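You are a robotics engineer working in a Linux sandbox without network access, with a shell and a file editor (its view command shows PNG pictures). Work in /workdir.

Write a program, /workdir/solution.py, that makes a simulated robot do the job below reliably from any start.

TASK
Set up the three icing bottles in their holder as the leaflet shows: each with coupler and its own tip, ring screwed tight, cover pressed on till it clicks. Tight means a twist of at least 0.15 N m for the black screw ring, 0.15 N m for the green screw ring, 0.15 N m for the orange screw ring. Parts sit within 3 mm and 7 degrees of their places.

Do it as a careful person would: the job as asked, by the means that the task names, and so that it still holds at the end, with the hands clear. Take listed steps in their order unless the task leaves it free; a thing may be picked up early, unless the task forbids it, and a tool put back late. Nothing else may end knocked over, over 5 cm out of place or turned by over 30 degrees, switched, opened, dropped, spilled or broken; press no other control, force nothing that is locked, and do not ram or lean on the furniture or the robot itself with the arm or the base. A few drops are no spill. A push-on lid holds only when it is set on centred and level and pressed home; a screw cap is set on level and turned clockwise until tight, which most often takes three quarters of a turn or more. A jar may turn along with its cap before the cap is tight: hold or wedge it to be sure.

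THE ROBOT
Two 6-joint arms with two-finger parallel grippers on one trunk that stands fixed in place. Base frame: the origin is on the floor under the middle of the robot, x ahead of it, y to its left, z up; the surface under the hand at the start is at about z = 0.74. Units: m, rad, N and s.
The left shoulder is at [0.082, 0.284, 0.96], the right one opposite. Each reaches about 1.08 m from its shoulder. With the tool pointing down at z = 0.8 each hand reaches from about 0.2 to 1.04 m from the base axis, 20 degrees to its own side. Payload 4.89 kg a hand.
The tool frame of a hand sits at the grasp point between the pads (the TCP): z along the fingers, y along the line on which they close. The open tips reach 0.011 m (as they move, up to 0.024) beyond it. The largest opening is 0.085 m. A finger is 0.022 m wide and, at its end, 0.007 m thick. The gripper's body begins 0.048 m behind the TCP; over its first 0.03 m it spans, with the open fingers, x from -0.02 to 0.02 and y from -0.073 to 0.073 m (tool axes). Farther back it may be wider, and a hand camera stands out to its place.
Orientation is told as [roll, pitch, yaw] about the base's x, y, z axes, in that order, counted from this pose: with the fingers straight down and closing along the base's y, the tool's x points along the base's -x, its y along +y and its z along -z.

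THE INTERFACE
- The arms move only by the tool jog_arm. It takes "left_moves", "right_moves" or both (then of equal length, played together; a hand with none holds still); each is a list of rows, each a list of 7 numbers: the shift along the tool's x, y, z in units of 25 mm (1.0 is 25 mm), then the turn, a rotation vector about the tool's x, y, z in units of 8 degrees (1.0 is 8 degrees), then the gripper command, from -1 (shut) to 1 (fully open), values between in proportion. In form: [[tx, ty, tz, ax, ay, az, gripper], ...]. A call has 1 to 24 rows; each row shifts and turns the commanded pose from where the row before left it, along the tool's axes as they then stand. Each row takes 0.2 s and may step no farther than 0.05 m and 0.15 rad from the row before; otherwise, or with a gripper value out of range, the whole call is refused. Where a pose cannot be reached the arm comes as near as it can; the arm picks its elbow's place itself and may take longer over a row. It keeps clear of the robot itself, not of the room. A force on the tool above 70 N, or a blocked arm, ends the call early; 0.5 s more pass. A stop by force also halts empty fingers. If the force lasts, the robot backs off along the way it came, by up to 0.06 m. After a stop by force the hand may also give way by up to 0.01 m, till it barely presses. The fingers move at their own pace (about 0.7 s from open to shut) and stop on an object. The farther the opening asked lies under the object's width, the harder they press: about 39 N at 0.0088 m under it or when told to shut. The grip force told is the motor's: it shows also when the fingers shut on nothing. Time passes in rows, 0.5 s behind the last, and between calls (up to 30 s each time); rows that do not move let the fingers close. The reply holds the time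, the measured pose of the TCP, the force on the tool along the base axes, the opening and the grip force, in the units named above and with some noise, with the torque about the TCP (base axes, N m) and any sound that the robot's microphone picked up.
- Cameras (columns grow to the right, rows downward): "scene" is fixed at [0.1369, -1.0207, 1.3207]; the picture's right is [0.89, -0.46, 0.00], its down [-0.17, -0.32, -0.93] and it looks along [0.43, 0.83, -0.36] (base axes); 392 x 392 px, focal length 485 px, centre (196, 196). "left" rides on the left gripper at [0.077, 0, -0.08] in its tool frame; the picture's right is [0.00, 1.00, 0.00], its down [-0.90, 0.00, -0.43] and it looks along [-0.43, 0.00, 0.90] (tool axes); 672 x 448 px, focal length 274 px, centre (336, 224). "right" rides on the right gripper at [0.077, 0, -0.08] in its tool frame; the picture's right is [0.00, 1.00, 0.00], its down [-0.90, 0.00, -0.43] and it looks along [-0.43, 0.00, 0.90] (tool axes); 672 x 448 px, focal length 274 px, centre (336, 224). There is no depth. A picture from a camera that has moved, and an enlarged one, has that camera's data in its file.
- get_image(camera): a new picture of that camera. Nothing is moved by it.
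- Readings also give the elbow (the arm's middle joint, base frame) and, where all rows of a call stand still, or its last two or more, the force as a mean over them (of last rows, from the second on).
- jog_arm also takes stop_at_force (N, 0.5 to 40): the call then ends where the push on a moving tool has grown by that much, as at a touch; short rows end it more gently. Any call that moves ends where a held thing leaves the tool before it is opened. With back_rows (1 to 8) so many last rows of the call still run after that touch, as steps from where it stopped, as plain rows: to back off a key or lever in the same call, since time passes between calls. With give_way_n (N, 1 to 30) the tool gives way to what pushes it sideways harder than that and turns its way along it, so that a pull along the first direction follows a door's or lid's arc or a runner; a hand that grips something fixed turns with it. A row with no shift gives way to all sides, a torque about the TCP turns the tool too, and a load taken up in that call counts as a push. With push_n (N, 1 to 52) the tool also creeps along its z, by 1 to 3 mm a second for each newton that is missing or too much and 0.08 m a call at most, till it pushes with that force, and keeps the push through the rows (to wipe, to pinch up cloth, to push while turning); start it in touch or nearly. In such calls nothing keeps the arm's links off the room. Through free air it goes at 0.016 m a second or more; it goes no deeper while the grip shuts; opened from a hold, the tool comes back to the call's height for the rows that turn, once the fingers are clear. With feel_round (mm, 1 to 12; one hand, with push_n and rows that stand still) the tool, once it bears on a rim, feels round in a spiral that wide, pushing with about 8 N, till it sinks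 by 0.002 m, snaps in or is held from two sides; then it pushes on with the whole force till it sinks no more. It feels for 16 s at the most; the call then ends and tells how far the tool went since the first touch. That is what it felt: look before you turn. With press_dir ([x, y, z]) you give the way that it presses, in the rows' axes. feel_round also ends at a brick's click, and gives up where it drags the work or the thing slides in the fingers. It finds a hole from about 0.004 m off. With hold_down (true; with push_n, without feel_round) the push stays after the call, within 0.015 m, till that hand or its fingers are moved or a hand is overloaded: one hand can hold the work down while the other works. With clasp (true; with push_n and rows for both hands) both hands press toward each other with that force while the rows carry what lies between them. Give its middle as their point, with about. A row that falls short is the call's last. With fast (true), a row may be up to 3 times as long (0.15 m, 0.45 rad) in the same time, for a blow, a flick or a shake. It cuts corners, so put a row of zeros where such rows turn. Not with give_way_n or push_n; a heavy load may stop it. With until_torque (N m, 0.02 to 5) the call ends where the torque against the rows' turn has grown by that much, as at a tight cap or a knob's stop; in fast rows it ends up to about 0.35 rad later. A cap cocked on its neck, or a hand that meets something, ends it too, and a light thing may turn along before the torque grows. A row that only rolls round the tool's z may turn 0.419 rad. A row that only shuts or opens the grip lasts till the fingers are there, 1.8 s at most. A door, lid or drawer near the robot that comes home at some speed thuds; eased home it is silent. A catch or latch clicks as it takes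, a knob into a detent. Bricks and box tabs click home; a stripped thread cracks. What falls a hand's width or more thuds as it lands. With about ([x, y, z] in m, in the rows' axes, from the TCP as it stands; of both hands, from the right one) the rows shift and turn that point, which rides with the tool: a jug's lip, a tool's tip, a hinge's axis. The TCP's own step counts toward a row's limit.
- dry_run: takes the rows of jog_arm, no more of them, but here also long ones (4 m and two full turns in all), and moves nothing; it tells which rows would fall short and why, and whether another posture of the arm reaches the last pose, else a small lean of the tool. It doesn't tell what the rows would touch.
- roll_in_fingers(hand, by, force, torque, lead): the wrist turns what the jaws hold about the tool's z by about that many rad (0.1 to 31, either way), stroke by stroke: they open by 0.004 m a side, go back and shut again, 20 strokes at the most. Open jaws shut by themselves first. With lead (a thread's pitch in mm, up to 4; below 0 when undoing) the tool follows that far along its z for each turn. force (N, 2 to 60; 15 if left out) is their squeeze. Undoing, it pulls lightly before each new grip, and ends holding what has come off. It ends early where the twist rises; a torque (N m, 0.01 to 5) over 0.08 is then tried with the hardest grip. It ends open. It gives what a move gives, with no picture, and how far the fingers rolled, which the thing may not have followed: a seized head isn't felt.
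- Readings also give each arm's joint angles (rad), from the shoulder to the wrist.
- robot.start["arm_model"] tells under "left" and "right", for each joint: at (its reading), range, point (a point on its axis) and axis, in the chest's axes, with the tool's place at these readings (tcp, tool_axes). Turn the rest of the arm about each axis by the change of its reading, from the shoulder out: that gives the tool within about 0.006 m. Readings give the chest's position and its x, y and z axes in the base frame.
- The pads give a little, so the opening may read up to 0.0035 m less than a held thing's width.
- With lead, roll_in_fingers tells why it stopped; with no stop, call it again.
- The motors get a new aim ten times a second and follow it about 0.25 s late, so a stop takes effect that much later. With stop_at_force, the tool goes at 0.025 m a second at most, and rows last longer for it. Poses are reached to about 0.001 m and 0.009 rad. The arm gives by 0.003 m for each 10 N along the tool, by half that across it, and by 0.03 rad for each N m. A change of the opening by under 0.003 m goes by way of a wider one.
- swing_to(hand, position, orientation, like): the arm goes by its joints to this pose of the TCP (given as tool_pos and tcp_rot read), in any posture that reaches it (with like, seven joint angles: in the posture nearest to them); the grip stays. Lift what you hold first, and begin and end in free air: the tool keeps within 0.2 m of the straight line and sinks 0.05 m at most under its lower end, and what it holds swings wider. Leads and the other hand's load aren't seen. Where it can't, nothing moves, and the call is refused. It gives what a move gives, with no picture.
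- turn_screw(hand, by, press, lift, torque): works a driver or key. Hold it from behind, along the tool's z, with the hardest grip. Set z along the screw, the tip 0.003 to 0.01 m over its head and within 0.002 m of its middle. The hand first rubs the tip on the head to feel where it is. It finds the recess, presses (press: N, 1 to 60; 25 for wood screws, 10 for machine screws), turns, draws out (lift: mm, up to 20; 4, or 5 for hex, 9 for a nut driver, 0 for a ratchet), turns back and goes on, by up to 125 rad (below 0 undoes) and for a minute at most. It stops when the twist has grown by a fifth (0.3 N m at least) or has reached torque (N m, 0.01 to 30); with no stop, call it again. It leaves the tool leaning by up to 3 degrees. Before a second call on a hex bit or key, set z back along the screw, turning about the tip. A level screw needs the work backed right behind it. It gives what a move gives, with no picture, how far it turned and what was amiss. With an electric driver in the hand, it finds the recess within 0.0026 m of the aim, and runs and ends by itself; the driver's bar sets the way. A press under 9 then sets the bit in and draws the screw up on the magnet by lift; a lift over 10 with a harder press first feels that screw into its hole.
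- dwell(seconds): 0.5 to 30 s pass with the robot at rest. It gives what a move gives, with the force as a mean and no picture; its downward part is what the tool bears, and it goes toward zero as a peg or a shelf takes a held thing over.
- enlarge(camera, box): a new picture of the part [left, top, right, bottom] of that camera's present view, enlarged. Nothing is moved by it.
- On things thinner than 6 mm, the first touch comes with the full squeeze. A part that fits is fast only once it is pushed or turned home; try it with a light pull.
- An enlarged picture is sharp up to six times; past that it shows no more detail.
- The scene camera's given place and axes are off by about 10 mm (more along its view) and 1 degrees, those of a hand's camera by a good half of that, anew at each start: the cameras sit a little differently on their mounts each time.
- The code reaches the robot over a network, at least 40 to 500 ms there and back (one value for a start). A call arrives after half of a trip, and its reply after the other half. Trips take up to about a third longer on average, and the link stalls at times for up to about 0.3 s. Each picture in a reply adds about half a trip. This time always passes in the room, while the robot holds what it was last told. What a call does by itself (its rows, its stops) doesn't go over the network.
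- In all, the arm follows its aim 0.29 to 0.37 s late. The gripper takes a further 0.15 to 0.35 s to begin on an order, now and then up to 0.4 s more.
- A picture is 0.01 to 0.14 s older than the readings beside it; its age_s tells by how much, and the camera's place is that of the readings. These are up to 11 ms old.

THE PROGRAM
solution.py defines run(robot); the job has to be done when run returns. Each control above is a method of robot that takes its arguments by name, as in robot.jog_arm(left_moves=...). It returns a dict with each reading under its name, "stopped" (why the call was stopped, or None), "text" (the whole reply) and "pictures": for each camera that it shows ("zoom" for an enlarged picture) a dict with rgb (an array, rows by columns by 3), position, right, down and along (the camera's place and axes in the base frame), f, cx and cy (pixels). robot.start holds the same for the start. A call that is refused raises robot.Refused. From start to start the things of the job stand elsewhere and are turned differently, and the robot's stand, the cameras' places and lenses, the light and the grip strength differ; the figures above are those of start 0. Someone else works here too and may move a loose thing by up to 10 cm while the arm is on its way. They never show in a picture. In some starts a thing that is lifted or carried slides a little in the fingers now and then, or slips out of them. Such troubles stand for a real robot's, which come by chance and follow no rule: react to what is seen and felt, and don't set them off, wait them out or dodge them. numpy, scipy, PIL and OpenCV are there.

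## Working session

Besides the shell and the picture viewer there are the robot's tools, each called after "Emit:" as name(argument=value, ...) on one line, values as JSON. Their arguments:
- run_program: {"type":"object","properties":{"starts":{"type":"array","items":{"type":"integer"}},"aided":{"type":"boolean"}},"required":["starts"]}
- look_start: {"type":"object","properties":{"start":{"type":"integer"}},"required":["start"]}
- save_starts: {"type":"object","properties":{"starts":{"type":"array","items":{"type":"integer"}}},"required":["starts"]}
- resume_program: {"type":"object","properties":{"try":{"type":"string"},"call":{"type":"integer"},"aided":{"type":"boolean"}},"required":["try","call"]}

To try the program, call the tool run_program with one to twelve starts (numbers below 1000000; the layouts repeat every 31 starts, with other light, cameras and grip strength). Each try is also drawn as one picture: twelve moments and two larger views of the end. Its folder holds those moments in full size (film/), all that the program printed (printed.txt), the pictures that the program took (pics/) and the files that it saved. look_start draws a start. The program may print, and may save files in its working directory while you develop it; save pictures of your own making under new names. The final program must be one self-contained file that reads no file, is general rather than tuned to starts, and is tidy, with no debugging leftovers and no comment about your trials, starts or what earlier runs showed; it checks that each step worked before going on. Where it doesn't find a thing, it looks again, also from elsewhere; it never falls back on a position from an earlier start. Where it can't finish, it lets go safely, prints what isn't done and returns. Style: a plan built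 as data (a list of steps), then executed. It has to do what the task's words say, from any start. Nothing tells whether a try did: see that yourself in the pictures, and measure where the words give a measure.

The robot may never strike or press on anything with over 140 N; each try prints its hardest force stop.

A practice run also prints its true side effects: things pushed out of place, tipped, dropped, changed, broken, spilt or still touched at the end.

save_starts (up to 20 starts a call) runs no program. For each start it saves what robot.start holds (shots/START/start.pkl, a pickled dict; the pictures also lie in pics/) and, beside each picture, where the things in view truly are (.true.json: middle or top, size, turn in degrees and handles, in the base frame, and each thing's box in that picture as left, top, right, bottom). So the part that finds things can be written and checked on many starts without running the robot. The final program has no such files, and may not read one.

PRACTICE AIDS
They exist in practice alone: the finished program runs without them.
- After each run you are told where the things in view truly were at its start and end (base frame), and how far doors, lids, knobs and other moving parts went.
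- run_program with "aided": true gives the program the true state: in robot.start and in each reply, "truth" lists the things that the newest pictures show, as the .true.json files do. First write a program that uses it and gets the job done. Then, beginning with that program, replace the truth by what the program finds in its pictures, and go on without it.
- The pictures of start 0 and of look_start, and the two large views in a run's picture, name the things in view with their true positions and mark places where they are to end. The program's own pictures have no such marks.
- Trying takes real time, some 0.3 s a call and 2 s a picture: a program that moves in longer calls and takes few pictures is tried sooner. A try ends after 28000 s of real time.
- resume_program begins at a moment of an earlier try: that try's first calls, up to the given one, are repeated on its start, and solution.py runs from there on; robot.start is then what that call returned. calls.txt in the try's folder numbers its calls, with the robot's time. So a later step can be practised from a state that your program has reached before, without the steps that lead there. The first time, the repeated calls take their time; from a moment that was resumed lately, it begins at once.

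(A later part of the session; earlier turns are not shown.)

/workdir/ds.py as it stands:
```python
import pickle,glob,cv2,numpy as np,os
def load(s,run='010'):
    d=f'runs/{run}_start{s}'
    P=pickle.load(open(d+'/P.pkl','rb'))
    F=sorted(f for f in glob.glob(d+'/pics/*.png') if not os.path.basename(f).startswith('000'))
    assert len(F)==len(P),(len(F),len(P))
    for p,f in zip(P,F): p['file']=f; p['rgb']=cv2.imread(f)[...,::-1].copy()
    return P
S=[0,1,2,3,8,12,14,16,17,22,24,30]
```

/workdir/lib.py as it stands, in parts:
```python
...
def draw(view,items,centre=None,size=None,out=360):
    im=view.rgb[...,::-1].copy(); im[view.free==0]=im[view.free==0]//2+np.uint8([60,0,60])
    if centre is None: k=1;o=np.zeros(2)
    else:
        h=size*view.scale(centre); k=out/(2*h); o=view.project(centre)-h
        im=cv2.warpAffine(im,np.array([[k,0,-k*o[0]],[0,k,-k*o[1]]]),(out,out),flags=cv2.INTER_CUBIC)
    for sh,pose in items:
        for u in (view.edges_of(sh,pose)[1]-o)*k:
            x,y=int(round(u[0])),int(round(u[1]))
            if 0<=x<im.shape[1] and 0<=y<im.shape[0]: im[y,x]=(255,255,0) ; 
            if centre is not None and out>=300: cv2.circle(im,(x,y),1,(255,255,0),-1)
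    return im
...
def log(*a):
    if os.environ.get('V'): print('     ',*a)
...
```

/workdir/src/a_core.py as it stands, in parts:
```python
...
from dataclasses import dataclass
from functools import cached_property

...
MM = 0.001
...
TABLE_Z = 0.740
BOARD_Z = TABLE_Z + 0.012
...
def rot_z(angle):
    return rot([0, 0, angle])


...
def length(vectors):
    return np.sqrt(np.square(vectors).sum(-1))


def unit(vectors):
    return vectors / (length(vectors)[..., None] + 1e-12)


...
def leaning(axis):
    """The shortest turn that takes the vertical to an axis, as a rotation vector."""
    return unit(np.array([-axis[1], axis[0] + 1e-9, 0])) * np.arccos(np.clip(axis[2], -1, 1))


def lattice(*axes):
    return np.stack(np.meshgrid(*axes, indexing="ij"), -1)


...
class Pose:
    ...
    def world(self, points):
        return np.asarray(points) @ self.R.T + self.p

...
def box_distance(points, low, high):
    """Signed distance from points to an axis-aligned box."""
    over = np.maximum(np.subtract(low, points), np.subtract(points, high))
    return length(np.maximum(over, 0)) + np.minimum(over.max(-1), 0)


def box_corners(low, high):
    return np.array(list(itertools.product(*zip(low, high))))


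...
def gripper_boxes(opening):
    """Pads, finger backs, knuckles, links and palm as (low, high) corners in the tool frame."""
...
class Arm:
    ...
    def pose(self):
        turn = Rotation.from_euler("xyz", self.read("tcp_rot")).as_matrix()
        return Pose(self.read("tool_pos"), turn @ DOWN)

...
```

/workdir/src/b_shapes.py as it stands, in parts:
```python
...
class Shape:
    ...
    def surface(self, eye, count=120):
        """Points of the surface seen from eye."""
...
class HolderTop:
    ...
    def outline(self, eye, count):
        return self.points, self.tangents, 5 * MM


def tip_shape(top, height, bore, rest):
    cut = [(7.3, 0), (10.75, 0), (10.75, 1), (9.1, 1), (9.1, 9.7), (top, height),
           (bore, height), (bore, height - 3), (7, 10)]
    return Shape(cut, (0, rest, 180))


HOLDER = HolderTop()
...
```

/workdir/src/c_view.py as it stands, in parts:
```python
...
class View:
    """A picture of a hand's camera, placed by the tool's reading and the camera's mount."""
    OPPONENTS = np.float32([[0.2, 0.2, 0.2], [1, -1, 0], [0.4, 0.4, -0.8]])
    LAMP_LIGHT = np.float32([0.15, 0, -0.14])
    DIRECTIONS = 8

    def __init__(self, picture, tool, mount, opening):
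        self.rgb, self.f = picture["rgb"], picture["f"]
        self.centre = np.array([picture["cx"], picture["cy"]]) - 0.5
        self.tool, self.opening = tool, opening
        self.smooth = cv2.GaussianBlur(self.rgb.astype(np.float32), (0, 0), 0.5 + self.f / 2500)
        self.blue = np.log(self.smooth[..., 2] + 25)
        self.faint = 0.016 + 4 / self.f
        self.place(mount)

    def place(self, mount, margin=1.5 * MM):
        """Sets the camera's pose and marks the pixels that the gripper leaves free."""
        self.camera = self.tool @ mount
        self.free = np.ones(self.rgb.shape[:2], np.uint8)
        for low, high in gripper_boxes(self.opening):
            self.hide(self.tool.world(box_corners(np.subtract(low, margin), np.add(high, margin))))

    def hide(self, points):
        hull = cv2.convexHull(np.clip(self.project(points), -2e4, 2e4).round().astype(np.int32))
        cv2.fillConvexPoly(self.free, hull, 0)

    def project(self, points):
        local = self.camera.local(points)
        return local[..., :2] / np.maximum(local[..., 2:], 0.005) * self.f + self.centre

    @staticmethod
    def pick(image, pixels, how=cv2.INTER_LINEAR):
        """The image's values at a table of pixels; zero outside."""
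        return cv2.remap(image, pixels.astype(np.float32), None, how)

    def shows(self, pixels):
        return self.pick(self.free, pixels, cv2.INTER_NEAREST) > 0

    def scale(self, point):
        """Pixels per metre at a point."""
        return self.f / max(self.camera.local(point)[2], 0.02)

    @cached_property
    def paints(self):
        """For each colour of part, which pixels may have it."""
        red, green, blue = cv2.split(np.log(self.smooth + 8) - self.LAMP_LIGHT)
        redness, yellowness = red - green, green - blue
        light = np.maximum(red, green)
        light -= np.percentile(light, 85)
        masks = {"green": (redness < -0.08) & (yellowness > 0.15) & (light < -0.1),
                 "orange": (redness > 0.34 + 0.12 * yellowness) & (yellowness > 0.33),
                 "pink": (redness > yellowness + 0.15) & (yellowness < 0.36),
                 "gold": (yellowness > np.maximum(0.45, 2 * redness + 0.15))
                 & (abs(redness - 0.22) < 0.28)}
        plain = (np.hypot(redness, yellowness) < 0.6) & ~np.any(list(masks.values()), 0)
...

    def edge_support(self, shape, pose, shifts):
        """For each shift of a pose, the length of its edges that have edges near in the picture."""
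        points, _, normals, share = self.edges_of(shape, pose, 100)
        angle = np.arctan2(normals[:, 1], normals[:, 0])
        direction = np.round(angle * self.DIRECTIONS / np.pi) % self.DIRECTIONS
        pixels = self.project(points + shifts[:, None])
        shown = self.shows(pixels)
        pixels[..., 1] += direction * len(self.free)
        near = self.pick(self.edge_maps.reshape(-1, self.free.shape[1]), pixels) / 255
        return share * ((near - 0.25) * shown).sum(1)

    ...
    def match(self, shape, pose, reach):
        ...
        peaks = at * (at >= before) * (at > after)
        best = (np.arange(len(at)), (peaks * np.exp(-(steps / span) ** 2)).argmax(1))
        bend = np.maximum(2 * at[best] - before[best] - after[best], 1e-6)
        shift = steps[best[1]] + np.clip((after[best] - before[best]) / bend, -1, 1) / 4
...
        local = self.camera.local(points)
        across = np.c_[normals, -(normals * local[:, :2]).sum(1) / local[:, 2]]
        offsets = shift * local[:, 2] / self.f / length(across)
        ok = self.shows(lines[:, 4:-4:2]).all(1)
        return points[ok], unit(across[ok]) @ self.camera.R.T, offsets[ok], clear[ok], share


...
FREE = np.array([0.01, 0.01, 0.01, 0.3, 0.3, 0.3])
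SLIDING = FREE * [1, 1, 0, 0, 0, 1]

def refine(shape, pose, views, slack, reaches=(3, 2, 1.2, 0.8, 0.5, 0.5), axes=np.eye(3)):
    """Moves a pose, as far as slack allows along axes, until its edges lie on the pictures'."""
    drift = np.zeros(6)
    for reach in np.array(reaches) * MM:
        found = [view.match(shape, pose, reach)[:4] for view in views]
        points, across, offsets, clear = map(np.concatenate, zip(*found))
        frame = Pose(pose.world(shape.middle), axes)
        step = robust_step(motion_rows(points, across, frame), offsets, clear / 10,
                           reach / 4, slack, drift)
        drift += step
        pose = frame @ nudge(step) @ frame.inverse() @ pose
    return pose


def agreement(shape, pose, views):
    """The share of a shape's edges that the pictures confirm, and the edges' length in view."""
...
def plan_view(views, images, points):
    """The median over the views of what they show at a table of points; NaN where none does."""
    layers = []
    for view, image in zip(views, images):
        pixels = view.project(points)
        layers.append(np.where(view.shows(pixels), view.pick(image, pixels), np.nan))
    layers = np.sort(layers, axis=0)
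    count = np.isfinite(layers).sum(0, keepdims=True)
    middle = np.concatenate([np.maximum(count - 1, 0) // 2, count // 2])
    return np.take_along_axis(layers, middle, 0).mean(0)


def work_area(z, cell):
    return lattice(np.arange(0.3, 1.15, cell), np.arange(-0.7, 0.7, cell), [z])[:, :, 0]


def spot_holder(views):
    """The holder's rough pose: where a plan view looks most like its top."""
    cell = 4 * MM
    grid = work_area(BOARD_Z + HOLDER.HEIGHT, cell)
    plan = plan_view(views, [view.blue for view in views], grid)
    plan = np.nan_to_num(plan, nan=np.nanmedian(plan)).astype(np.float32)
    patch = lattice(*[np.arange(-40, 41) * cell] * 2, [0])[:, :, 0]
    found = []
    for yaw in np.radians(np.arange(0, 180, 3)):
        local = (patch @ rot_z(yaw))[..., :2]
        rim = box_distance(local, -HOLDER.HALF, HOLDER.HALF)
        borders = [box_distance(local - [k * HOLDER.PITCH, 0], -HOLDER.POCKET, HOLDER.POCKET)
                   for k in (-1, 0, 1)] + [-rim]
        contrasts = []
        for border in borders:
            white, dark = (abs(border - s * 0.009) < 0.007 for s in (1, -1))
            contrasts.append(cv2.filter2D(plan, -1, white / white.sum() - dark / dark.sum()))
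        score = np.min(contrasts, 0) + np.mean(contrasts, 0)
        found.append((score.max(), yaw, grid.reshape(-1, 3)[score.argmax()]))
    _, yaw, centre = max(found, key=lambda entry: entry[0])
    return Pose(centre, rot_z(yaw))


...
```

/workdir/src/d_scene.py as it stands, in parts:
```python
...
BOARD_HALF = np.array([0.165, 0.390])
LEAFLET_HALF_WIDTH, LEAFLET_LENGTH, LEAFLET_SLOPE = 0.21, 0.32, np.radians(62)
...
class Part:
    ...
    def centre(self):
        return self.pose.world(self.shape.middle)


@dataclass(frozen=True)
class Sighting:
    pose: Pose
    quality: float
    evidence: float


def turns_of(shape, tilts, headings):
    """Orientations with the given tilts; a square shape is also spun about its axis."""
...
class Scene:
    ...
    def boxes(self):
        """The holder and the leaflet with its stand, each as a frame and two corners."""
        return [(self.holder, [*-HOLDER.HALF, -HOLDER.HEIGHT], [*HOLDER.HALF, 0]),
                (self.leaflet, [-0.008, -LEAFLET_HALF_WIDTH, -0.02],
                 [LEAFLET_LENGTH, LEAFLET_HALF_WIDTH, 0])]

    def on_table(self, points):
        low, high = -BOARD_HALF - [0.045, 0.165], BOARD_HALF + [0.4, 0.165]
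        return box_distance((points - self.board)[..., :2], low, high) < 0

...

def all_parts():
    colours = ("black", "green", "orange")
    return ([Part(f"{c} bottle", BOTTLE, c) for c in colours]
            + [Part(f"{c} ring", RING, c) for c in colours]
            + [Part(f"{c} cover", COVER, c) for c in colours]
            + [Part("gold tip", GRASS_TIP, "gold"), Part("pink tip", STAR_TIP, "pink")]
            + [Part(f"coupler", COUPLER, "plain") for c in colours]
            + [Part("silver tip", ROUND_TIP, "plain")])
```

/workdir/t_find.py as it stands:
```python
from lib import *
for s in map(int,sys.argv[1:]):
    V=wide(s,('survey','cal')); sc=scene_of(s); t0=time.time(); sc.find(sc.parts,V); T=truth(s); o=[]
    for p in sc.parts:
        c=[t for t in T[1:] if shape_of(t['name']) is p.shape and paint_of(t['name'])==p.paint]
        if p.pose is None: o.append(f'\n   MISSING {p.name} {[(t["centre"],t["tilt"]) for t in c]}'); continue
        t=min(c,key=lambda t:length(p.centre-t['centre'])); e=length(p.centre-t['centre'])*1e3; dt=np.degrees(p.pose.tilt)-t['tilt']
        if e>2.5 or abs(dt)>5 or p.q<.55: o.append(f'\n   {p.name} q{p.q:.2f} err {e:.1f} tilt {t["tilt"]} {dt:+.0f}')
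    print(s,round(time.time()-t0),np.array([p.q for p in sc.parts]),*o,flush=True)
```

View /workdir/v/a.png

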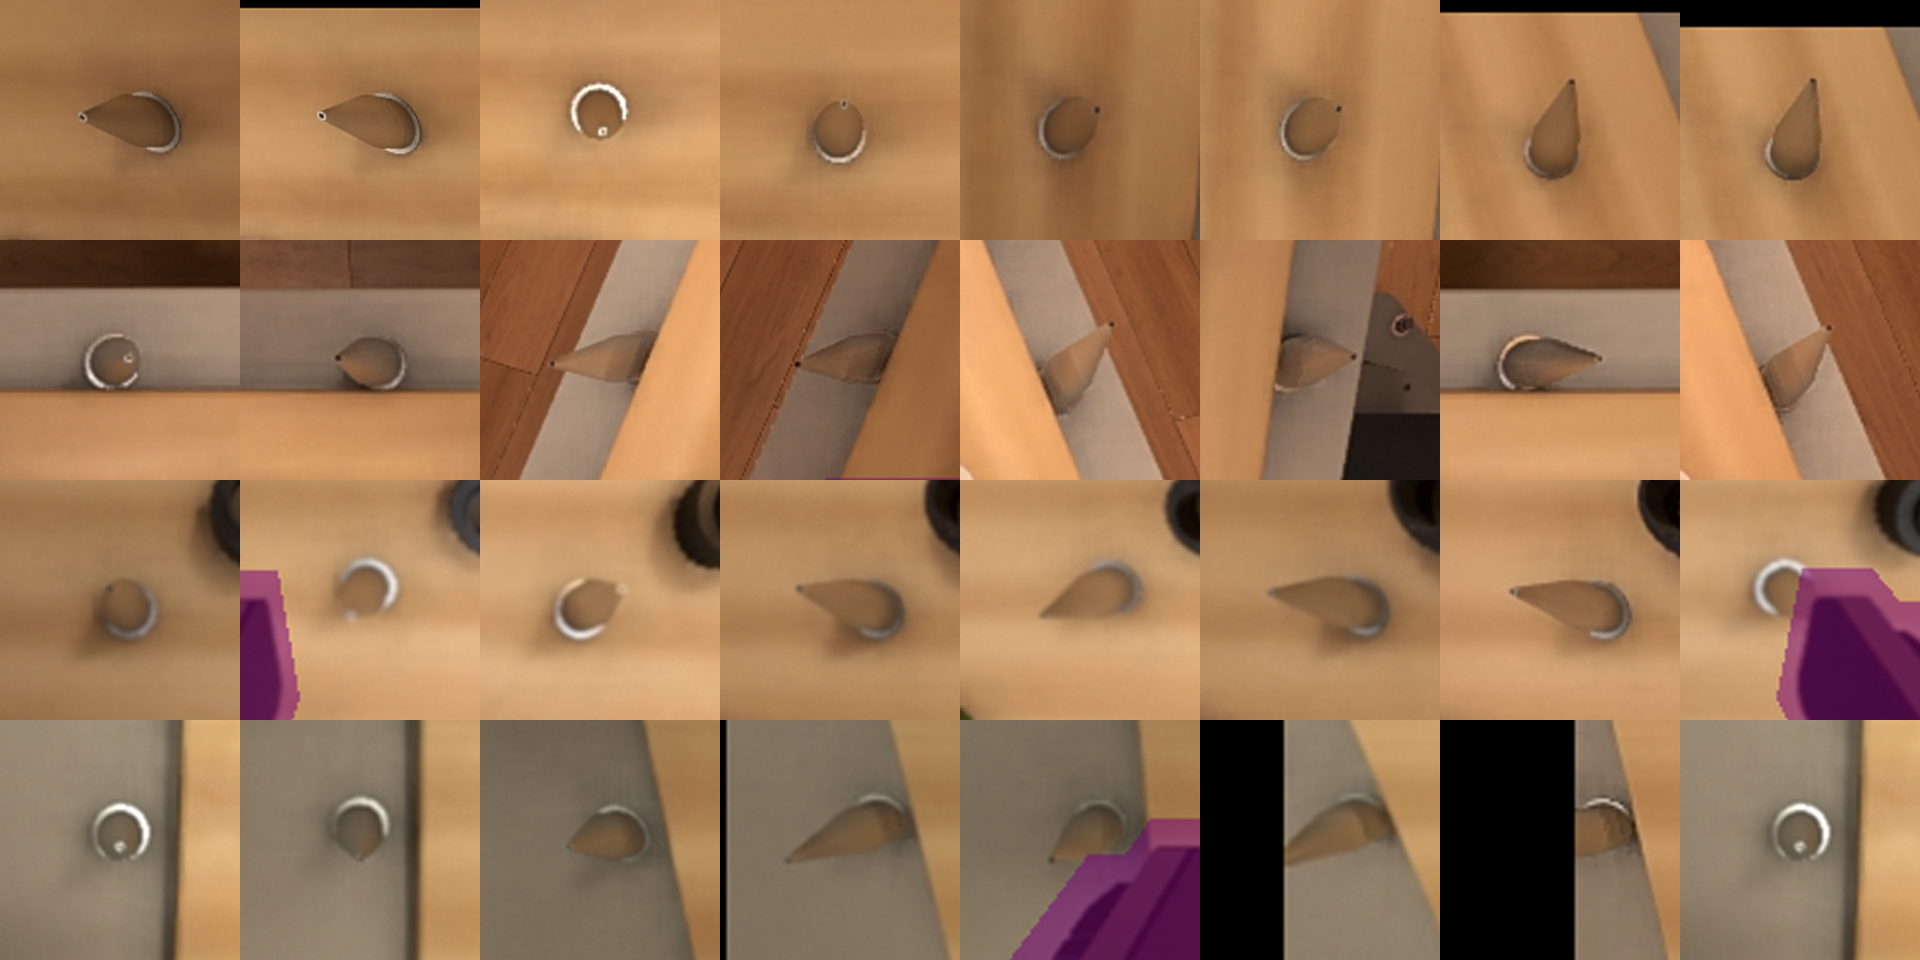

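```bash
cd /workdir && python3 - <<'E'
s=open('src/b_shapes.py').read()
s=s.replace('''        return self.points, self.tangents, 5 * MM
''','''        return self.points, self.tangents, 5 * MM

    def borders(self, points):
        """How far points lie on the white side of the rim, the three pockets and the three dots."""
        flat, places = points[..., :2], (-self.PITCH, 0, self.PITCH)
        return np.array([-box_distance(flat, -self.HALF, self.HALF)]
                        + [box_distance(flat - [x, 0], -self.POCKET, self.POCKET) for x in places]
                        + [length(flat - [x, self.DOT_Y]) - self.DOT for x in places])
''')
open('src/b_shapes.py','w').write(s)

s=open('src/c_view.py').read()
a=s.index('    def place('); b=s.index('    def scale(')
s=s[:a]+'''    def place(self, mount, margin=1.5 * MM):
        """Sets the camera's pose; of all that hides the view, only the gripper stays marked."""
        self.camera = self.tool @ mount
        self.hidden_below = np.zeros(self.smooth.shape[:2], np.float32)
        for low, high in gripper_boxes(self.opening):
            corners = box_corners(np.subtract(low, margin), np.add(high, margin))
            self.hide(self.hull(self.tool.world(corners)), self.SKY)

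    def hull(self, points):
        """The pixels that a convex thing covers."""
        corners = cv2.convexHull(np.clip(self.project(points), -2e4, 2e4).round().astype(np.int32))
        return cv2.fillConvexPoly(np.zeros(self.smooth.shape[:2], np.uint8), corners, 1) > 0

    def hide(self, mask, height):
        self.hidden_below[mask] = np.maximum(self.hidden_below[mask], height)

    def project(self, points):
        local = self.camera.local(points)
        return local[..., :2] / np.maximum(local[..., 2:], 0.005) * self.f + self.centre

    def ground(self, height):
        """For each pixel, the point where its ray comes down to a height."""
        pixels = lattice(*map(np.arange, self.smooth.shape[:2]), [self.f])[:, :, 0, [1, 0, 2]]
        rays = (pixels - [*self.centre, 0]) @ self.camera.R.T
        return self.camera.p + rays * (self.camera.p[2] - height) / np.maximum(-rays[..., 2:], 1)

    @staticmethod
    def pick(image, pixels, how=cv2.INTER_LINEAR, outside=0):
        """The image's values at a table of pixels."""
        return cv2.remap(image, pixels.astype(np.float32), None, how, borderValue=outside)

    def shows(self, pixels, heights):
        return self.pick(self.hidden_below, pixels, cv2.INTER_NEAREST, self.SKY) < heights

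    def read(self, image, points):
        """The image's values at a table of points; NaN where they are out of sight."""
        pixels = self.project(points)
        return np.where(self.shows(pixels, points[..., 2]), self.pick(image, pixels), np.nan)

'''+s[b:]
s=s.replace("    DIRECTIONS = 8\n","    DIRECTIONS = 8\n    SKY = 9.0\n")
s=s.replace("shown = self.shows(pixels)\n","shown = self.shows(pixels, points[:, 2])\n").replace("direction * len(self.free)","direction * len(self.smooth)").replace("self.free.shape[1]","self.smooth.shape[1]")
s=s.replace("self.shows(lines[:, 4:-4:2]).all(1)","self.shows(lines[:, 4:-4:2], points[:, 2:]).all(1)")
s=s.replace('''    layers = []
    for view, image in zip(views, images):
        pixels = view.project(points)
        layers.append(np.where(view.shows(pixels), view.pick(image, pixels), np.nan))
    layers = np.sort(layers, axis=0)
''','''    layers = np.sort([view.read(image, points) for view, image in zip(views, images)], axis=0)
''')
s=s.replace('''        local = (patch @ rot_z(yaw))[..., :2]
        rim = box_distance(local, -HOLDER.HALF, HOLDER.HALF)
        borders = [box_distance(local - [k * HOLDER.PITCH, 0], -HOLDER.POCKET, HOLDER.POCKET)
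                   for k in (-1, 0, 1)] + [-rim]
        contrasts = []
        for border in borders:
''','''        contrasts = []
        for border in HOLDER.borders(patch @ rot_z(yaw))[:4]:
''')
s=s.replace("reaches=(3, 2, 1.2, 0.8, 0.5, 0.5), axes=np.eye(3)):","reach=3 * MM, axes=np.eye(3)):").replace('''    for reach in np.array(reaches) * MM:
        found''','''    for reach in np.geomspace(reach, 0.45 * MM, 4 + int(reach / MM)):
        found''')
open('src/c_view.py','w').write(s)

s=open('src/d_scene.py').read()
a=s.index('    def on_table('); b=s.index('def all_parts')
s=s[:a]+'''    def beyond_table(self, points):
        return box_distance((points - self.board)[..., :2], -BOARD_HALF - [0.04, 0.16],
                            BOARD_HALF + [0.43, 0.16])

    def beyond_board(self, points):
        return box_distance((points - self.board)[..., :2], -BOARD_HALF, BOARD_HALF)

    def floor(self, points):
        """The height of the table, the board, the holder or its pocket under points."""
        rim, *pockets = HOLDER.borders(self.holder.local(points))[:4]
        holder = self.holder.p[2] - HOLDER.DEPTH * (np.min(pockets, 0) < MM)
        return np.where(rim > 0, holder, np.where(self.beyond_board(points) < 0, BOARD_Z, TABLE_Z))

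    def furnish(self, view, without=()):
        """Marks in a view what the board, the holder and the known parts hide."""
        view.hide(self.beyond_board(view.ground(BOARD_Z)) < 0, BOARD_Z - 2 * MM)
        view.hide(view.hull(self.holder.world(HOLDER.points)), self.holder.p[2] - 2 * MM)
        for part in self.parts:
            if part.pose and part not in without:
                part.hide_in(view)
        return view

    def bare(self, view):
        """The pixels that would show no edges if no part were there."""
        table = view.ground(TABLE_Z)
        mask = ((self.beyond_table(table) < -3 * MM) & (abs(self.beyond_board(table)) > 2 * MM)
                & (abs(self.beyond_board(view.ground(BOARD_Z))) > 2 * MM))
        for frame, low, high in self.boxes():
            mask &= ~view.hull(frame.world(box_corners(low - 3 * MM, high + 3 * MM)))
        mask |= HOLDER.borders(self.holder.local(view.ground(self.holder.p[2]))).min(0) > 3 * MM
        return mask

    def judge(self, part, pose, views):
        """How well edges and colour bear out that a part has a pose."""
        share, extent = agreement(part.shape, pose, views)
        painted = np.hstack([view.read(view.paints[part.paint],
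                                       pose.world([part.shape.surface(pose.local(view.camera.p))]))
                             for view in views])
        quality = share * min(1, 4 * np.nansum(painted) / (np.isfinite(painted).sum() + 20),
                              3 * np.isfinite(painted).mean())
        return Sighting(pose, quality, (quality - 0.25) * np.sqrt(extent))

    def rests(self, shape, pose):
        """Whether a shape neither floats nor lies deep in what is under it."""
        points = pose.world(shape.points)
        gaps = points[:, 2] - self.floor(points)
        return gaps.min() < 3 * MM and np.mean(gaps < -3 * MM) < 0.04

    def guesses(self, shape, views, spot, turns, keep):
        """The poses on the ground near a spot that have most edges in the views."""
        steps = np.linspace(-1, 1, 17) * (0.007 + 0.3 * shape.radius)
        shifts = lattice(steps, steps, [0]).reshape(-1, 3)
        found = []
        for turn, floor in itertools.product(turns, np.unique(self.floor(spot + 1.5 * shifts))):
            base = np.r_[(spot - turn @ shape.middle)[:2], floor - (shape.points @ turn[2]).min()]
            support = sum(view.edge_support(shape, Pose(base, turn), shifts) for view in views)
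            found.append((support.max(), Pose(base + shifts[support.argmax()], turn)))
        return [pose for _, pose in sorted(found, key=lambda entry: -entry[0])[:keep]]

    def best_fit(self, part, views, guesses, slack):
        reach = 1.5 * MM + part.shape.radius / 12
        poses = [refine(part.shape, guess, views, slack, reach) for guess in guesses]
        return max((self.judge(part, pose, views) for pose in poses if self.rests(part.shape, pose)),
                   key=lambda sighting: sighting.evidence, default=Sighting(None, 0, 0))

    def sight(self, part, views, spot, thorough=True):
        """The best sighting of a part near a spot: standing or, if thorough, lying or leaning."""
        shape = part.shape
        turns = turns_of(shape, shape.rests if thorough else [0], 24)
        guesses = self.guesses(shape, views, spot, turns, 6 if thorough else 3)
        resting = self.best_fit(part, views, guesses, SLIDING)
        if not thorough:
            return resting
        if resting.quality < self.SURE:
            turns = turns_of(shape, np.radians(np.arange(15, 170, 18)), 20)
            if shape.square:
                turns += [turn @ rot_z(spin) for spin in (0.5, 1.05)
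                          for turn in turns_of(shape, np.radians([15, 70, 90]), 20)]
            guesses += self.guesses(shape, views, spot, turns, 10)
        leaner = self.best_fit(part, views, guesses, FREE)
        return leaner if leaner.evidence > 1.2 * resting.evidence else resting

    def clues(self, part, views, bare):
        """Spots where the views agree on the part's colour or, if it has none, on bent edges."""
        cell = 3 * MM
        grid = work_area(0, cell)
        grid[..., 2] = np.maximum(self.floor(grid), BOARD_Z - 6 * MM) + 0.25 * part.shape.height
        if part.paint == "plain":
            images = [view.clutter(mask) for view, mask in zip(views, bare)]
        else:
            images = [view.paints[part.paint].astype(np.float32) for view in views]
        votes = np.nan_to_num(plan_view(views, images, grid)) * (self.beyond_table(grid) < -cell)
        votes = ndimage.gaussian_filter(votes, 0.3 * part.shape.radius / cell)
        peaks = (votes == ndimage.maximum_filter(votes, 7)) & (votes > 0.05)
        log(part.name, np.sort(votes[peaks])[::-1][:9])
        return grid[peaks][np.argsort(-votes[peaks])][:6]

    def find(self, parts, views):
        """Seeks parts in the views, where no known thing explains what is seen."""
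        bare = [self.bare(self.furnish(view, without=parts)) for view in views]
        for part in parts:
            clues = [(spot, best_views(views, spot)) for spot in self.clues(part, views, bare)]
            part.pose, quality = None, self.LIKELY
            for thorough, (spot, near) in itertools.product((False, True), clues):
                if quality < self.SURE and len(near) > 1:
                    sighting = self.sight(part, near, spot, thorough)
                    log(part.name, thorough, spot, sighting.quality)
                    if sighting.quality > quality:
                        part.pose, quality = sighting.pose, sighting.quality
            part.q = quality
            for view in views if part.pose else ():
                part.hide_in(view)


def best_views(views, spot, count=4):
    """The views that show a spot and its surroundings largest."""
    around = spot + box_corners([-0.012, -0.012, 0], [0.012, 0.012, 0.015])[None]
    shown = [np.isfinite(view.read(view.blue, around)).mean() for view in views]
    ranked = [(share / length(view.camera.p - spot), view)
              for share, view in zip(shown, views) if share > 0.3]
    return [view for _, view in sorted(ranked, key=lambda entry: -entry[0])[:count]]


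'''+s[b:]
s=s.replace('''        return [(self.holder, [*-HOLDER.HALF, -HOLDER.HEIGHT], [*HOLDER.HALF, 0]),
                (self.leaflet, [-0.008, -LEAFLET_HALF_WIDTH, -0.02],
                 [LEAFLET_LENGTH, LEAFLET_HALF_WIDTH, 0])]''','''        return [(self.holder, -np.r_[HOLDER.HALF, HOLDER.HEIGHT], np.r_[HOLDER.HALF, 0]),
                (self.leaflet, np.r_[-0.004, -LEAFLET_HALF_WIDTH, -0.01],
                 np.r_[LEAFLET_LENGTH, LEAFLET_HALF_WIDTH, 0])]''').replace("The holder and the leaflet with its stand,","The holder and the leaflet,")
s=s.replace('''        return self.pose.world(self.shape.middle)
''','''        return self.pose.world(self.shape.middle)

    def hide_in(self, view):
        points = self.pose.world(self.shape.points)
        points += 2 * MM * unit(points - self.centre)
        mask = view.hull(points)
        view.hide(mask, points[:, 2].max())
        view.explained |= mask
''')
open('src/d_scene.py','w').write(s)
s=open('src/c_view.py').read()
s=s.replace('''            self.hide(self.hull(self.tool.world(corners)), self.SKY)
''','''            self.hide(self.hull(self.tool.world(corners)), self.SKY)
        self.explained = self.hidden_below > 0
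''')
s=s.replace('''    def edge_support(''','''    def clutter(self, mask):
        """How much unexplained edges of crossing directions lie round each pixel."""
        near = np.array([cv2.GaussianBlur(np.float32(edges * (mask & ~self.explained)), (0, 0), 5)
                         for edges in self.edge_maps])
        return np.sqrt(near * np.roll(near, self.DIRECTIONS // 2, 0)).mean(0) / 5

    def edge_support(''')
open('src/c_view.py','w').write(s)
s=open('lib.py').read()
s=s.replace("view.free==0","view.explained")
open('lib.py','w').write(s)
E
(V=1 python3 t_find.py 0 1 2 3 8 12 >/tmp/o1 & V=1 python3 t_find.py 14 16 17 22 24 30 > /tmp/o2; wait); cat /tmp/o1 /tmp/o2 | grep -E "^[0-9]|^   [a-zA-Z]|silver tip \["
```

```text
      silver tip [4.7  2.61 2.42 2.18 2.03 1.83 1.81 1.67 1.52]
0 67 [0.69 0.72 0.8  0.71 0.69 0.7  0.64 0.62 0.67 0.63 0.69 0.8  0.72 0.72 0.63]
      silver tip [5.01 3.23 3.   2.84 2.46 2.24 2.24 2.16 2.09]
1 53 [0.74 0.78 0.76 0.74 0.8  0.79 0.78 0.85 0.79 0.78 0.74 0.75 0.78 0.73 0.85]
      silver tip [5.08 3.22 2.63 2.62 2.45 2.42 2.41 2.3  2.3 ]
2 50 [0.78 0.74 0.76 0.77 0.77 0.8  0.78 0.84 0.78 0.77 0.76 0.79 0.78 0.71 0.79]
      silver tip [7.42 3.13 2.96 2.46 2.45 2.29 2.27 2.17 1.98]
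3 63 [0.8  0.79 0.78 0.75 0.74 0.78 0.71 0.73 0.87 0.73 0.67 0.81 0.8  0.78 0.6 ]
      silver tip [5.74 3.33 3.14 3.04 2.74 2.63 2.63 2.61 2.41]
8 41 [0.72 0.78 0.75 0.79 0.78 0.81 0.75 0.83 0.75 0.77 0.76 0.77 0.8  0.74 0.73]
      silver tip [4.55 2.96 2.51 2.41 2.08 2.06 2.06 2.05 2.01]
12 44 [0.76 0.76 0.83 0.8  0.79 0.75 0.78 0.77 0.78 0.71 0.75 0.81 0.79 0.83 0.75]
      silver tip [3.09 2.16 1.59 1.53 1.48 1.45 1.44 1.4  1.37]
14 109 [0.64 0.66 0.7  0.69 0.66 0.73 0.71 0.69 0.67 0.78 0.7  0.7  0.58 0.57 0.69]
      silver tip [3.67 2.93 2.84 2.32 1.91 1.9  1.86 1.82 1.81]
16 40 [0.69 0.77 0.73 0.74 0.76 0.74 0.75 0.75 0.77 0.75 0.74 0.77 0.71 0.64 0.77]
      silver tip [5.73 2.83 2.52 2.03 1.97 1.89 1.89 1.89 1.85]
17 49 [0.69 0.73 0.8  0.66 0.67 0.69 0.74 0.79 0.78 0.64 0.78 0.72 0.81 0.81 0.81]
      silver tip [7.73 3.99 3.65 2.8  2.69 2.63 2.51 2.42 2.42]
22 65 [0.81 0.82 0.81 0.73 0.83 0.76 0.81 0.78 0.77 0.77 0.77 0.8  0.83 0.81 0.6 ]
      silver tip [5.38 3.38 2.82 2.74 2.59 2.44 2.11 2.11 2.1 ]
24 48 [0.78 0.74 0.79 0.76 0.76 0.76 0.76 0.71 0.82 0.8  0.78 0.8  0.79 0.8  0.65]
      silver tip [5.36 3.5  2.92 2.47 2.25 2.21 2.16 1.97 1.96]
30 84 [0.74 0.74 0.74 0.72 0.78 0.79 0.81 0.79 0.82 0.76 0.76 0.77 0.75 0.79 0.76]
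```

```bash
cd /workdir && python3 - <<'E'
s=open('src/c_view.py').read()
a=s.index('        near = np.array([cv2.GaussianBlur(np.float32(edges'); b=s.index('    def edge_support(')
s=s[:a]+'''        strong = cv2.LUT(self.edge_maps * (mask & ~self.explained),
                         np.linspace(0, 1, 256, dtype=np.float32) ** 6)
        near = np.array([cv2.GaussianBlur(cv2.pyrDown(layer), (0, 0), 2.5) for layer in strong])
        return 200 * cv2.pyrUp(np.sqrt(np.multiply(*np.split(near, 2))).mean(0))

'''+s[b:]
open('src/c_view.py','w').write(s)
E
(V=1 python3 t_find.py 0 1 16 >/tmp/o1 & V=1 python3 -m cProfile -s tottime t_find.py 14 > /tmp/o2; wait); cat /tmp/o1 /tmp/o2 | grep -E "^[0-9]|^   [a-zA-Z]|(silver tip|coupler) \["; grep -A16 tottime /tmp/o2
```

```text
      coupler [8.5  7.87 7.15 5.78 1.18 0.71 0.6  0.49 0.49]
      coupler [7.87 7.15 5.78 1.18 0.71 0.6  0.51 0.49 0.49]
      coupler [7.15 5.78 1.18 0.71 0.6  0.51 0.49 0.49 0.43]
      silver tip [5.19 0.73 0.51 0.39 0.35 0.31 0.28 0.27 0.26]
0 91 [0.69 0.72 0.8  0.71 0.69 0.7  0.64 0.62 0.67 0.63 0.69 0.8  0.71 0.72 0.63]
      coupler [10.87  8.44  6.49  6.03  1.22  0.47  0.33  0.3   0.29]
      coupler [8.44 6.49 6.03 1.22 0.5  0.47 0.33 0.3  0.29]
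      coupler [6.49 6.03 1.22 0.5  0.47 0.33 0.3  0.29 0.28]
      silver tip [4.79 0.94 0.34 0.31 0.22 0.2  0.19 0.18 0.16]
1 73 [0.74 0.78 0.76 0.74 0.8  0.79 0.78 0.85 0.79 0.78 0.74 0.75 0.78 0.73 0.84]
      coupler [9.5  8.03 7.46 4.91 1.24 0.45 0.29 0.28 0.28]
      coupler [8.03 7.46 4.91 1.24 0.45 0.45 0.29 0.28 0.28]
      coupler [7.46 4.91 1.24 0.63 0.62 0.45 0.45 0.29 0.28]
      silver tip [3.6  1.07 0.61 0.4  0.29 0.27 0.26 0.22 0.21]
16 54 [0.69 0.77 0.73 0.74 0.76 0.74 0.75 0.75 0.77 0.75 0.74 0.77 0.72 0.64 0.76]
      coupler [7.4  5.95 4.43 4.23 0.51 0.42 0.34 0.33 0.25]
      coupler [5.95 4.43 4.23 0.58 0.51 0.42 0.34 0.33 0.25]
      coupler [4.43 4.23 0.58 0.51 0.42 0.34 0.33 0.25 0.21]
      silver tip [3.54 0.48 0.29 0.23 0.21 0.16 0.12 0.11 0.11]
14 174 [0.64 0.66 0.7  0.69 0.66 0.73 0.71 0.69 0.67 0.78 0.7  0.69 0.6  0.58 0.69]
   Ordered by: internal time
   ncalls  tottime  percall  cumtime  percall filename:lineno(function)
188628/187312    0.179    0.000    0.179    0.000 {built-in method builtins.len}
53855/51950    0.105    0.000    1.259    0.000 {built-in method builtins.hasattr}
19980/17516    0.077    0.000    4.841    0.000 {built-in method builtins.max}
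2337/2274    0.005    0.000    0.007    0.000 {built-in method __new__ of type object at 0x7fbf8f7d9c40}
   ncalls  tottime  percall  cumtime  percall filename:lineno(function)
   288995   22.524    0.000   22.524    0.000 {method 'reduce' of 'numpy.ufunc' objects}
    62132   18.787    0.000   29.349    0.000 c_view.py:38(project)
    60350   15.016    0.000   15.016    0.000 {remap}
    13350   14.847    0.001   82.780    0.006 c_view.py:104(edge_support)
   103568   11.661    0.000   11.661    0.000 a_core.py:74(local)
    22818    9.996    0.000   22.455    0.001 b_shapes.py:44(visible)
    22064    7.372    0.000   44.062    0.002 b_shapes.py:50(outline)
     8714    6.755    0.001   39.244    0.005 c_view.py:122(match)
     2285    5.588    0.002   16.534    0.007 a_core.py:98(box_distance)
   122367    3.756    0.000    3.756    0.000 {method 'astype' of 'numpy.ndarray' objects}
      120    3.592    0.030    4.470    0.037 c_view.py:42(ground)
   196380    3.472    0.000   16.432    0.000 a_core.py:39(length)
    44156    3.375    0.000    4.761    0.000 numeric.py:1219(roll)
    25818    2.378    0.000    7.918    0.000 c_view.py:53(shows)
      436    2.245    0.005   12.039    0.028 b_shapes.py:102(borders)
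      240    2.206    0.009    2.206    0.009 a_core.py:47(wrap)
```

```bash
cd /workdir && python3 - <<'E'
s=open('src/a_core.py').read()
s=s.replace("return np.sqrt(np.square(vectors).sum(-1))",'return np.sqrt(np.einsum("...i,...i", vectors, vectors))')
s=s.replace("np.minimum(over.max(-1), 0)","np.minimum(reduce(np.maximum, over.T).T, 0)").replace("import cached_property","import cached_property, reduce")
open('src/a_core.py','w').write(s)
s=open('src/c_view.py').read()
s=s.replace("return 200 * cv2.pyrUp","return 9 * cv2.pyrUp")
s=s.replace('''        local = self.camera.local(points)
        return local[..., :2] / np.maximum(local[..., 2:], 0.005) * self.f + self.centre
''','''        x, y, z = self.camera.R.T @ (points.reshape(-1, 3).T - self.camera.p[:, None])
        pixels = np.array([x, y]) * (self.f / np.maximum(z, 0.005)) + self.centre[:, None]
        return pixels.T.reshape(*points.shape[:-1], 2)
''')
s=s.replace("pixels.astype(np.float32), None","pixels.astype(np.float32, order=\"C\"), None")
open('src/c_view.py','w').write(s)
E
(python3 t_find.py 0 1 & python3 t_find.py 14; wait); cat src/c_view.py
```

```text
14 72 [0.64 0.66 0.7  0.69 0.66 0.73 0.71 0.69 0.67 0.78 0.7  0.69 0.6  0.58 0.69]
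0 75 [0.69 0.72 0.8  0.71 0.69 0.7  0.64 0.62 0.67 0.63 0.69 0.8  0.71 0.72 0.63]
1 42 [0.74 0.78 0.76 0.74 0.8  0.79 0.78 0.85 0.79 0.78 0.74 0.75 0.78 0.73 0.84]


# ---------------------------------------------------------------- pictures and edge fitting

class View:
    """A picture of a hand's camera, placed by the tool's reading and the camera's mount."""
    OPPONENTS = np.float32([[0.2, 0.2, 0.2], [1, -1, 0], [0.4, 0.4, -0.8]])
    LAMP_LIGHT = np.float32([0.15, 0, -0.14])
    DIRECTIONS = 8
    SKY = 9.0

    def __init__(self, picture, tool, mount, opening):
        self.rgb, self.f = picture["rgb"], picture["f"]
        self.centre = np.array([picture["cx"], picture["cy"]]) - 0.5
        self.tool, self.opening = tool, opening
        self.smooth = cv2.GaussianBlur(self.rgb.astype(np.float32), (0, 0), 0.5 + self.f / 2500)
        self.blue = np.log(self.smooth[..., 2] + 25)
        self.faint = 0.016 + 4 / self.f
        self.place(mount)

    def place(self, mount, margin=1.5 * MM):
        """Sets the camera's pose; of all that hides the view, only the gripper stays marked."""
        self.camera = self.tool @ mount
        self.hidden_below = np.zeros(self.smooth.shape[:2], np.float32)
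        for low, high in gripper_boxes(self.opening):
            corners = box_corners(np.subtract(low, margin), np.add(high, margin))
            self.hide(self.hull(self.tool.world(corners)), self.SKY)
        self.explained = self.hidden_below > 0

    def hull(self, points):
        """The pixels that a convex thing covers."""
        corners = cv2.convexHull(np.clip(self.project(points), -2e4, 2e4).round().astype(np.int32))
        return cv2.fillConvexPoly(np.zeros(self.smooth.shape[:2], np.uint8), corners, 1) > 0

    def hide(self, mask, height):
        self.hidden_below[mask] = np.maximum(self.hidden_below[mask], height)

    def project(self, points):
        x, y, z = self.camera.R.T @ (points.reshape(-1, 3).T - self.camera.p[:, None])
        pixels = np.array([x, y]) * (self.f / np.maximum(z, 0.005)) + self.centre[:, None]
        return pixels.T.reshape(*points.shape[:-1], 2)

    def ground(self, height):
        """For each pixel, the point where its ray comes down to a height."""
        pixels = lattice(*map(np.arange, self.smooth.shape[:2]), [self.f])[:, :, 0, [1, 0, 2]]
        rays = (pixels - [*self.centre, 0]) @ self.camera.R.T
        return self.camera.p + rays * (self.camera.p[2] - height) / np.maximum(-rays[..., 2:], 1)

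    @staticmethod
    def pick(image, pixels, how=cv2.INTER_LINEAR, outside=0):
        """The image's values at a table of pixels."""
        return cv2.remap(image, pixels.astype(np.float32, order="C"), None, how, borderValue=outside)

    def shows(self, pixels, heights):
        return self.pick(self.hidden_below, pixels, cv2.INTER_NEAREST, self.SKY) < heights

    def read(self, image, points):
        """The image's values at a table of points; NaN where they are out of sight."""
        pixels = self.project(points)
        return np.where(self.shows(pixels, points[..., 2]), self.pick(image, pixels), np.nan)

    def scale(self, point):
        """Pixels per metre at a point."""
        return self.f / max(self.camera.local(point)[2], 0.02)

    @cached_property
    def paints(self):
        """For each colour of part, which pixels may have it."""
        red, green, blue = cv2.split(np.log(self.smooth + 8) - self.LAMP_LIGHT)
        redness, yellowness = red - green, green - blue
        light = np.maximum(red, green)
        light -= np.percentile(light, 85)
        masks = {"green": (redness < -0.08) & (yellowness > 0.15) & (light < -0.1),
                 "orange": (redness > 0.34 + 0.12 * yellowness) & (yellowness > 0.33),
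                 "pink": (redness > yellowness + 0.15) & (yellowness < 0.36),
                 "gold": (yellowness > np.maximum(0.45, 2 * redness + 0.15))
                 & (abs(redness - 0.22) < 0.28)}
        plain = (np.hypot(redness, yellowness) < 0.6) & ~np.any(list(masks.values()), 0)
        masks.update(black=plain & (light < -0.7), plain=plain & (light > -1))
        return {name: mask.astype(np.uint8) for name, mask in masks.items()}

    @cached_property
    def edge_maps(self):
        """For each direction, how near a pixel is to a clear edge that runs that way (0 to 255)."""
        tones = np.log(self.smooth + 25) @ self.OPPONENTS.T
        dx, dy = (cv2.Scharr(tones, -1, *order, scale=1 / 16) for order in ((1, 0), (0, 1)))
        cosine, sine = (dx * dx - dy * dy).sum(-1), 2 * (dx * dy).sum(-1)
        power, angle = np.hypot(cosine, sine), np.arctan2(sine, cosine) / 2
        slopes = [(5000 * np.sqrt(power) * f(angle)).astype(np.int16) for f in (np.cos, np.sin)]
        clear = cv2.Canny(*slopes, 50, 90, L2gradient=True) * power / (power + self.faint ** 2)
        width = self.f / 200
        maps = []
        for k in range(self.DIRECTIONS):
            along = clear * (abs(wrap(angle - k * np.pi / self.DIRECTIONS, np.pi)) < 0.42)
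            maps.append(np.minimum(cv2.GaussianBlur(along, (0, 0), width) * 2.6 * width, 255))
        return np.array(maps, np.uint8)

    def clutter(self, mask):
        """How much unexplained edges of crossing directions lie round each pixel."""
        strong = cv2.LUT(self.edge_maps * (mask & ~self.explained),
                         np.linspace(0, 1, 256, dtype=np.float32) ** 6)
        near = np.array([cv2.GaussianBlur(cv2.pyrDown(layer), (0, 0), 2.5) for layer in strong])
        return 9 * cv2.pyrUp(np.sqrt(np.multiply(*np.split(near, 2))).mean(0))

    def edge_support(self, shape, pose, shifts):
        """For each shift of a pose, the length of its edges that have edges near in the picture."""
        points, _, normals, share = self.edges_of(shape, pose, 100)
        angle = np.arctan2(normals[:, 1], normals[:, 0])
        direction = np.round(angle * self.DIRECTIONS / np.pi) % self.DIRECTIONS
        pixels = self.project(points + shifts[:, None])
        shown = self.shows(pixels, points[:, 2])
        pixels[..., 1] += direction * len(self.smooth)
        near = self.pick(self.edge_maps.reshape(-1, self.smooth.shape[1]), pixels) / 255
        return share * ((near - 0.25) * shown).sum(1)

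    def edges_of(self, shape, pose, count=200):
        """A shape's edge points, their pixels and normals in the picture, and their spacing."""
        points, tangents, share = shape.outline(pose.local(self.camera.p), count)
        pixels = self.project(pose.world(points))
        way = unit(self.project(pose.world(points + 0.1 * MM * tangents)) - pixels)
        return pose.world(points), pixels, way[:, ::-1] * [1, -1], share

    def match(self, shape, pose, reach):
        """Seeks the picture's edges across a shape's edges.

        Gives the points, the directions across them, how far off the edges lie (m),
        how clear they are (0 to 1) and the length that each point stands for.
        """
        points, pixels, normals, share = self.edges_of(shape, pose)
        span = max(reach * self.scale(pose.world(shape.middle)), 1.2)
        steps = np.arange(-int(2 * span) - 8, int(2 * span) + 9) / 2
        lines = pixels[:, None] + steps[:, None] * normals[:, None]
        aside = normals[:, None, ::-1] * [0.7, -0.7]
        left, right = (self.pick(self.smooth, lines + s * aside, cv2.INTER_CUBIC) for s in (-1, 1))
        values = (left + right) / 2
        level = (values[:, 10:] + values[:, :-10]) / 2 + 25
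        rise, skew = (values[:, 7:-3] - values[:, 3:-7]) / level, (left - right)[:, 5:-5] / level
        if shape.bright_inside:
            slope = rise[..., 2] * level[..., 2] / level[..., 2].mean(1, keepdims=True)
        else:
            slope = length(rise @ self.OPPONENTS.T) - length(skew @ self.OPPONENTS.T)
        slope = np.maximum(slope, 0)
        before, at, after, steps = slope[:, :-2], slope[:, 1:-1], slope[:, 2:], steps[6:-6]
        peaks = at * (at >= before) * (at > after)
        best = (np.arange(len(at)), (peaks * np.exp(-(steps / span) ** 2)).argmax(1))
        bend = np.maximum(2 * at[best] - before[best] - after[best], 1e-6)
        shift = steps[best[1]] + np.clip((after[best] - before[best]) / bend, -1, 1) / 4
        clear = peaks[best] ** 2 / (peaks[best] ** 2 + self.faint ** 2)
        local = self.camera.local(points)
        across = np.c_[normals, -(normals * local[:, :2]).sum(1) / local[:, 2]]
        offsets = shift * local[:, 2] / self.f / length(across)
        ok = self.shows(lines[:, 4:-4:2], points[:, 2:]).all(1)
        return points[ok], unit(across[ok]) @ self.camera.R.T, offsets[ok], clear[ok], share


def motion_rows(points, across, frame):
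    """How a small shift and turn of a frame, in its own axes, moves points across edges."""
    return np.c_[across @ frame.R, np.cross(points - frame.p, across) @ frame.R]


def nudge(twist):
    return Pose(twist[:3], rot(twist[3:]))


def robust_step(rows, offsets, weights, noise, slack, drift):
    """A least-squares step that ignores outliers; slack tells how far each value may drift."""
    stiffness = np.diag(1 / np.square(np.maximum(slack, 1e-7)))
    step = np.zeros(len(slack))
    for width in (3, 2, 1, 1):
        w = weights / (noise ** 2 + ((offsets - rows @ step) / width) ** 2)
        step = np.linalg.solve(rows.T @ (rows * w[:, None]) + stiffness,
                               rows.T @ (w * offsets) - stiffness @ drift)
    return step


FREE = np.array([0.01, 0.01, 0.01, 0.3, 0.3, 0.3])
SLIDING = FREE * [1, 1, 0, 0, 0, 1]


def refine(shape, pose, views, slack, reach=3 * MM, axes=np.eye(3)):
    """Moves a pose, as far as slack allows along axes, until its edges lie on the pictures'."""
    drift = np.zeros(6)
    for reach in np.geomspace(reach, 0.45 * MM, 4 + int(reach / MM)):
        found = [view.match(shape, pose, reach)[:4] for view in views]
        points, across, offsets, clear = map(np.concatenate, zip(*found))
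        frame = Pose(pose.world(shape.middle), axes)
        step = robust_step(motion_rows(points, across, frame), offsets, clear / 10,
                           reach / 4, slack, drift)
        drift += step
        pose = frame @ nudge(step) @ frame.inverse() @ pose
    return pose


def agreement(shape, pose, views):
    """The share of a shape's edges that the pictures confirm, and the edges' length in view."""
    hits = total = 0.0
    for view in views:
        tolerance = 0.25 * MM + 0.5 / view.scale(pose.world(shape.middle))
        _, _, offsets, clear, share = view.match(shape, pose, 1.5 * tolerance)
        hits += share * (clear * np.exp(-0.5 * (offsets / tolerance) ** 2)).sum()
        total += share * len(clear)
    return hits / (total + 1e-9), total / max(len(views), 1)


def calibrate(views, holder):
    """The mount of one hand's camera and the holder's pose that fit all views of the holder.

    A last unknown takes up how far the lens's blur spreads white into dark.
    """
    mount, drift = CAMERA_MOUNT, np.zeros(13)
    slack = np.r_[SLIDING, 0.01, 0.01, 0.015, 0.02, 0.02, 0.02, 100]
    for reach in np.array([16, 14, 10, 8, 5, 3, 2, 1.5, 1.5]) * MM:
        rows, offsets, weights = [], [], []
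        for view in views:
            view.place(mount, margin=reach / 2 + MM)
            points, across, offset, clear, _ = view.match(HOLDER, holder, reach)
            rows.append(np.c_[motion_rows(points, across, holder),
                              -motion_rows(points, across, view.camera),
                              view.camera.local(points)[:, 2] / view.f])
            offsets.append(offset)
            weights.append(clear)
        step = robust_step(*map(np.concatenate, (rows, offsets, weights)), reach / 6, slack, drift)
        drift += step
        holder, mount = holder @ nudge(step[:6]), mount @ nudge(step[6:12])
    for view in views:
        view.place(mount)
    return mount, holder


def plan_view(views, images, points):
    """The median over the views of what they show at a table of points; NaN where none does."""
    layers = np.sort([view.read(image, points) for view, image in zip(views, images)], axis=0)
    count = np.isfinite(layers).sum(0, keepdims=True)
    middle = np.concatenate([np.maximum(count - 1, 0) // 2, count // 2])
    return np.take_along_axis(layers, middle, 0).mean(0)


def work_area(z, cell):
    return lattice(np.arange(0.3, 1.15, cell), np.arange(-0.7, 0.7, cell), [z])[:, :, 0]


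def spot_holder(views):
    """The holder's rough pose: where a plan view looks most like its top."""
    cell = 4 * MM
    grid = work_area(BOARD_Z + HOLDER.HEIGHT, cell)
    plan = plan_view(views, [view.blue for view in views], grid)
    plan = np.nan_to_num(plan, nan=np.nanmedian(plan)).astype(np.float32)
    patch = lattice(*[np.arange(-40, 41) * cell] * 2, [0])[:, :, 0]
    found = []
    for yaw in np.radians(np.arange(0, 180, 3)):
        contrasts = []
        for border in HOLDER.borders(patch @ rot_z(yaw))[:4]:
            white, dark = (abs(border - s * 0.009) < 0.007 for s in (1, -1))
            contrasts.append(cv2.filter2D(plan, -1, white / white.sum() - dark / dark.sum()))
        score = np.min(contrasts, 0) + np.mean(contrasts, 0)
        found.append((score.max(), yaw, grid.reshape(-1, 3)[score.argmax()]))
    _, yaw, centre = max(found, key=lambda entry: entry[0])
    return Pose(centre, rot_z(yaw))


def orient_holder(views, holder):
    """Turns the holder's frame so that its dots lie at -y: black at -x, orange at +x."""
    dots = np.array([[[k * HOLDER.PITCH, HOLDER.DOT_Y, 0] for k in (-1, 0, 1)]])
    blues = [view.blue for view in views]
    return min((holder, holder @ level_pose(0, 0, 0, np.pi)),
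               key=lambda pose: np.nanmean(plan_view(views, blues, pose.world(dots))))
```

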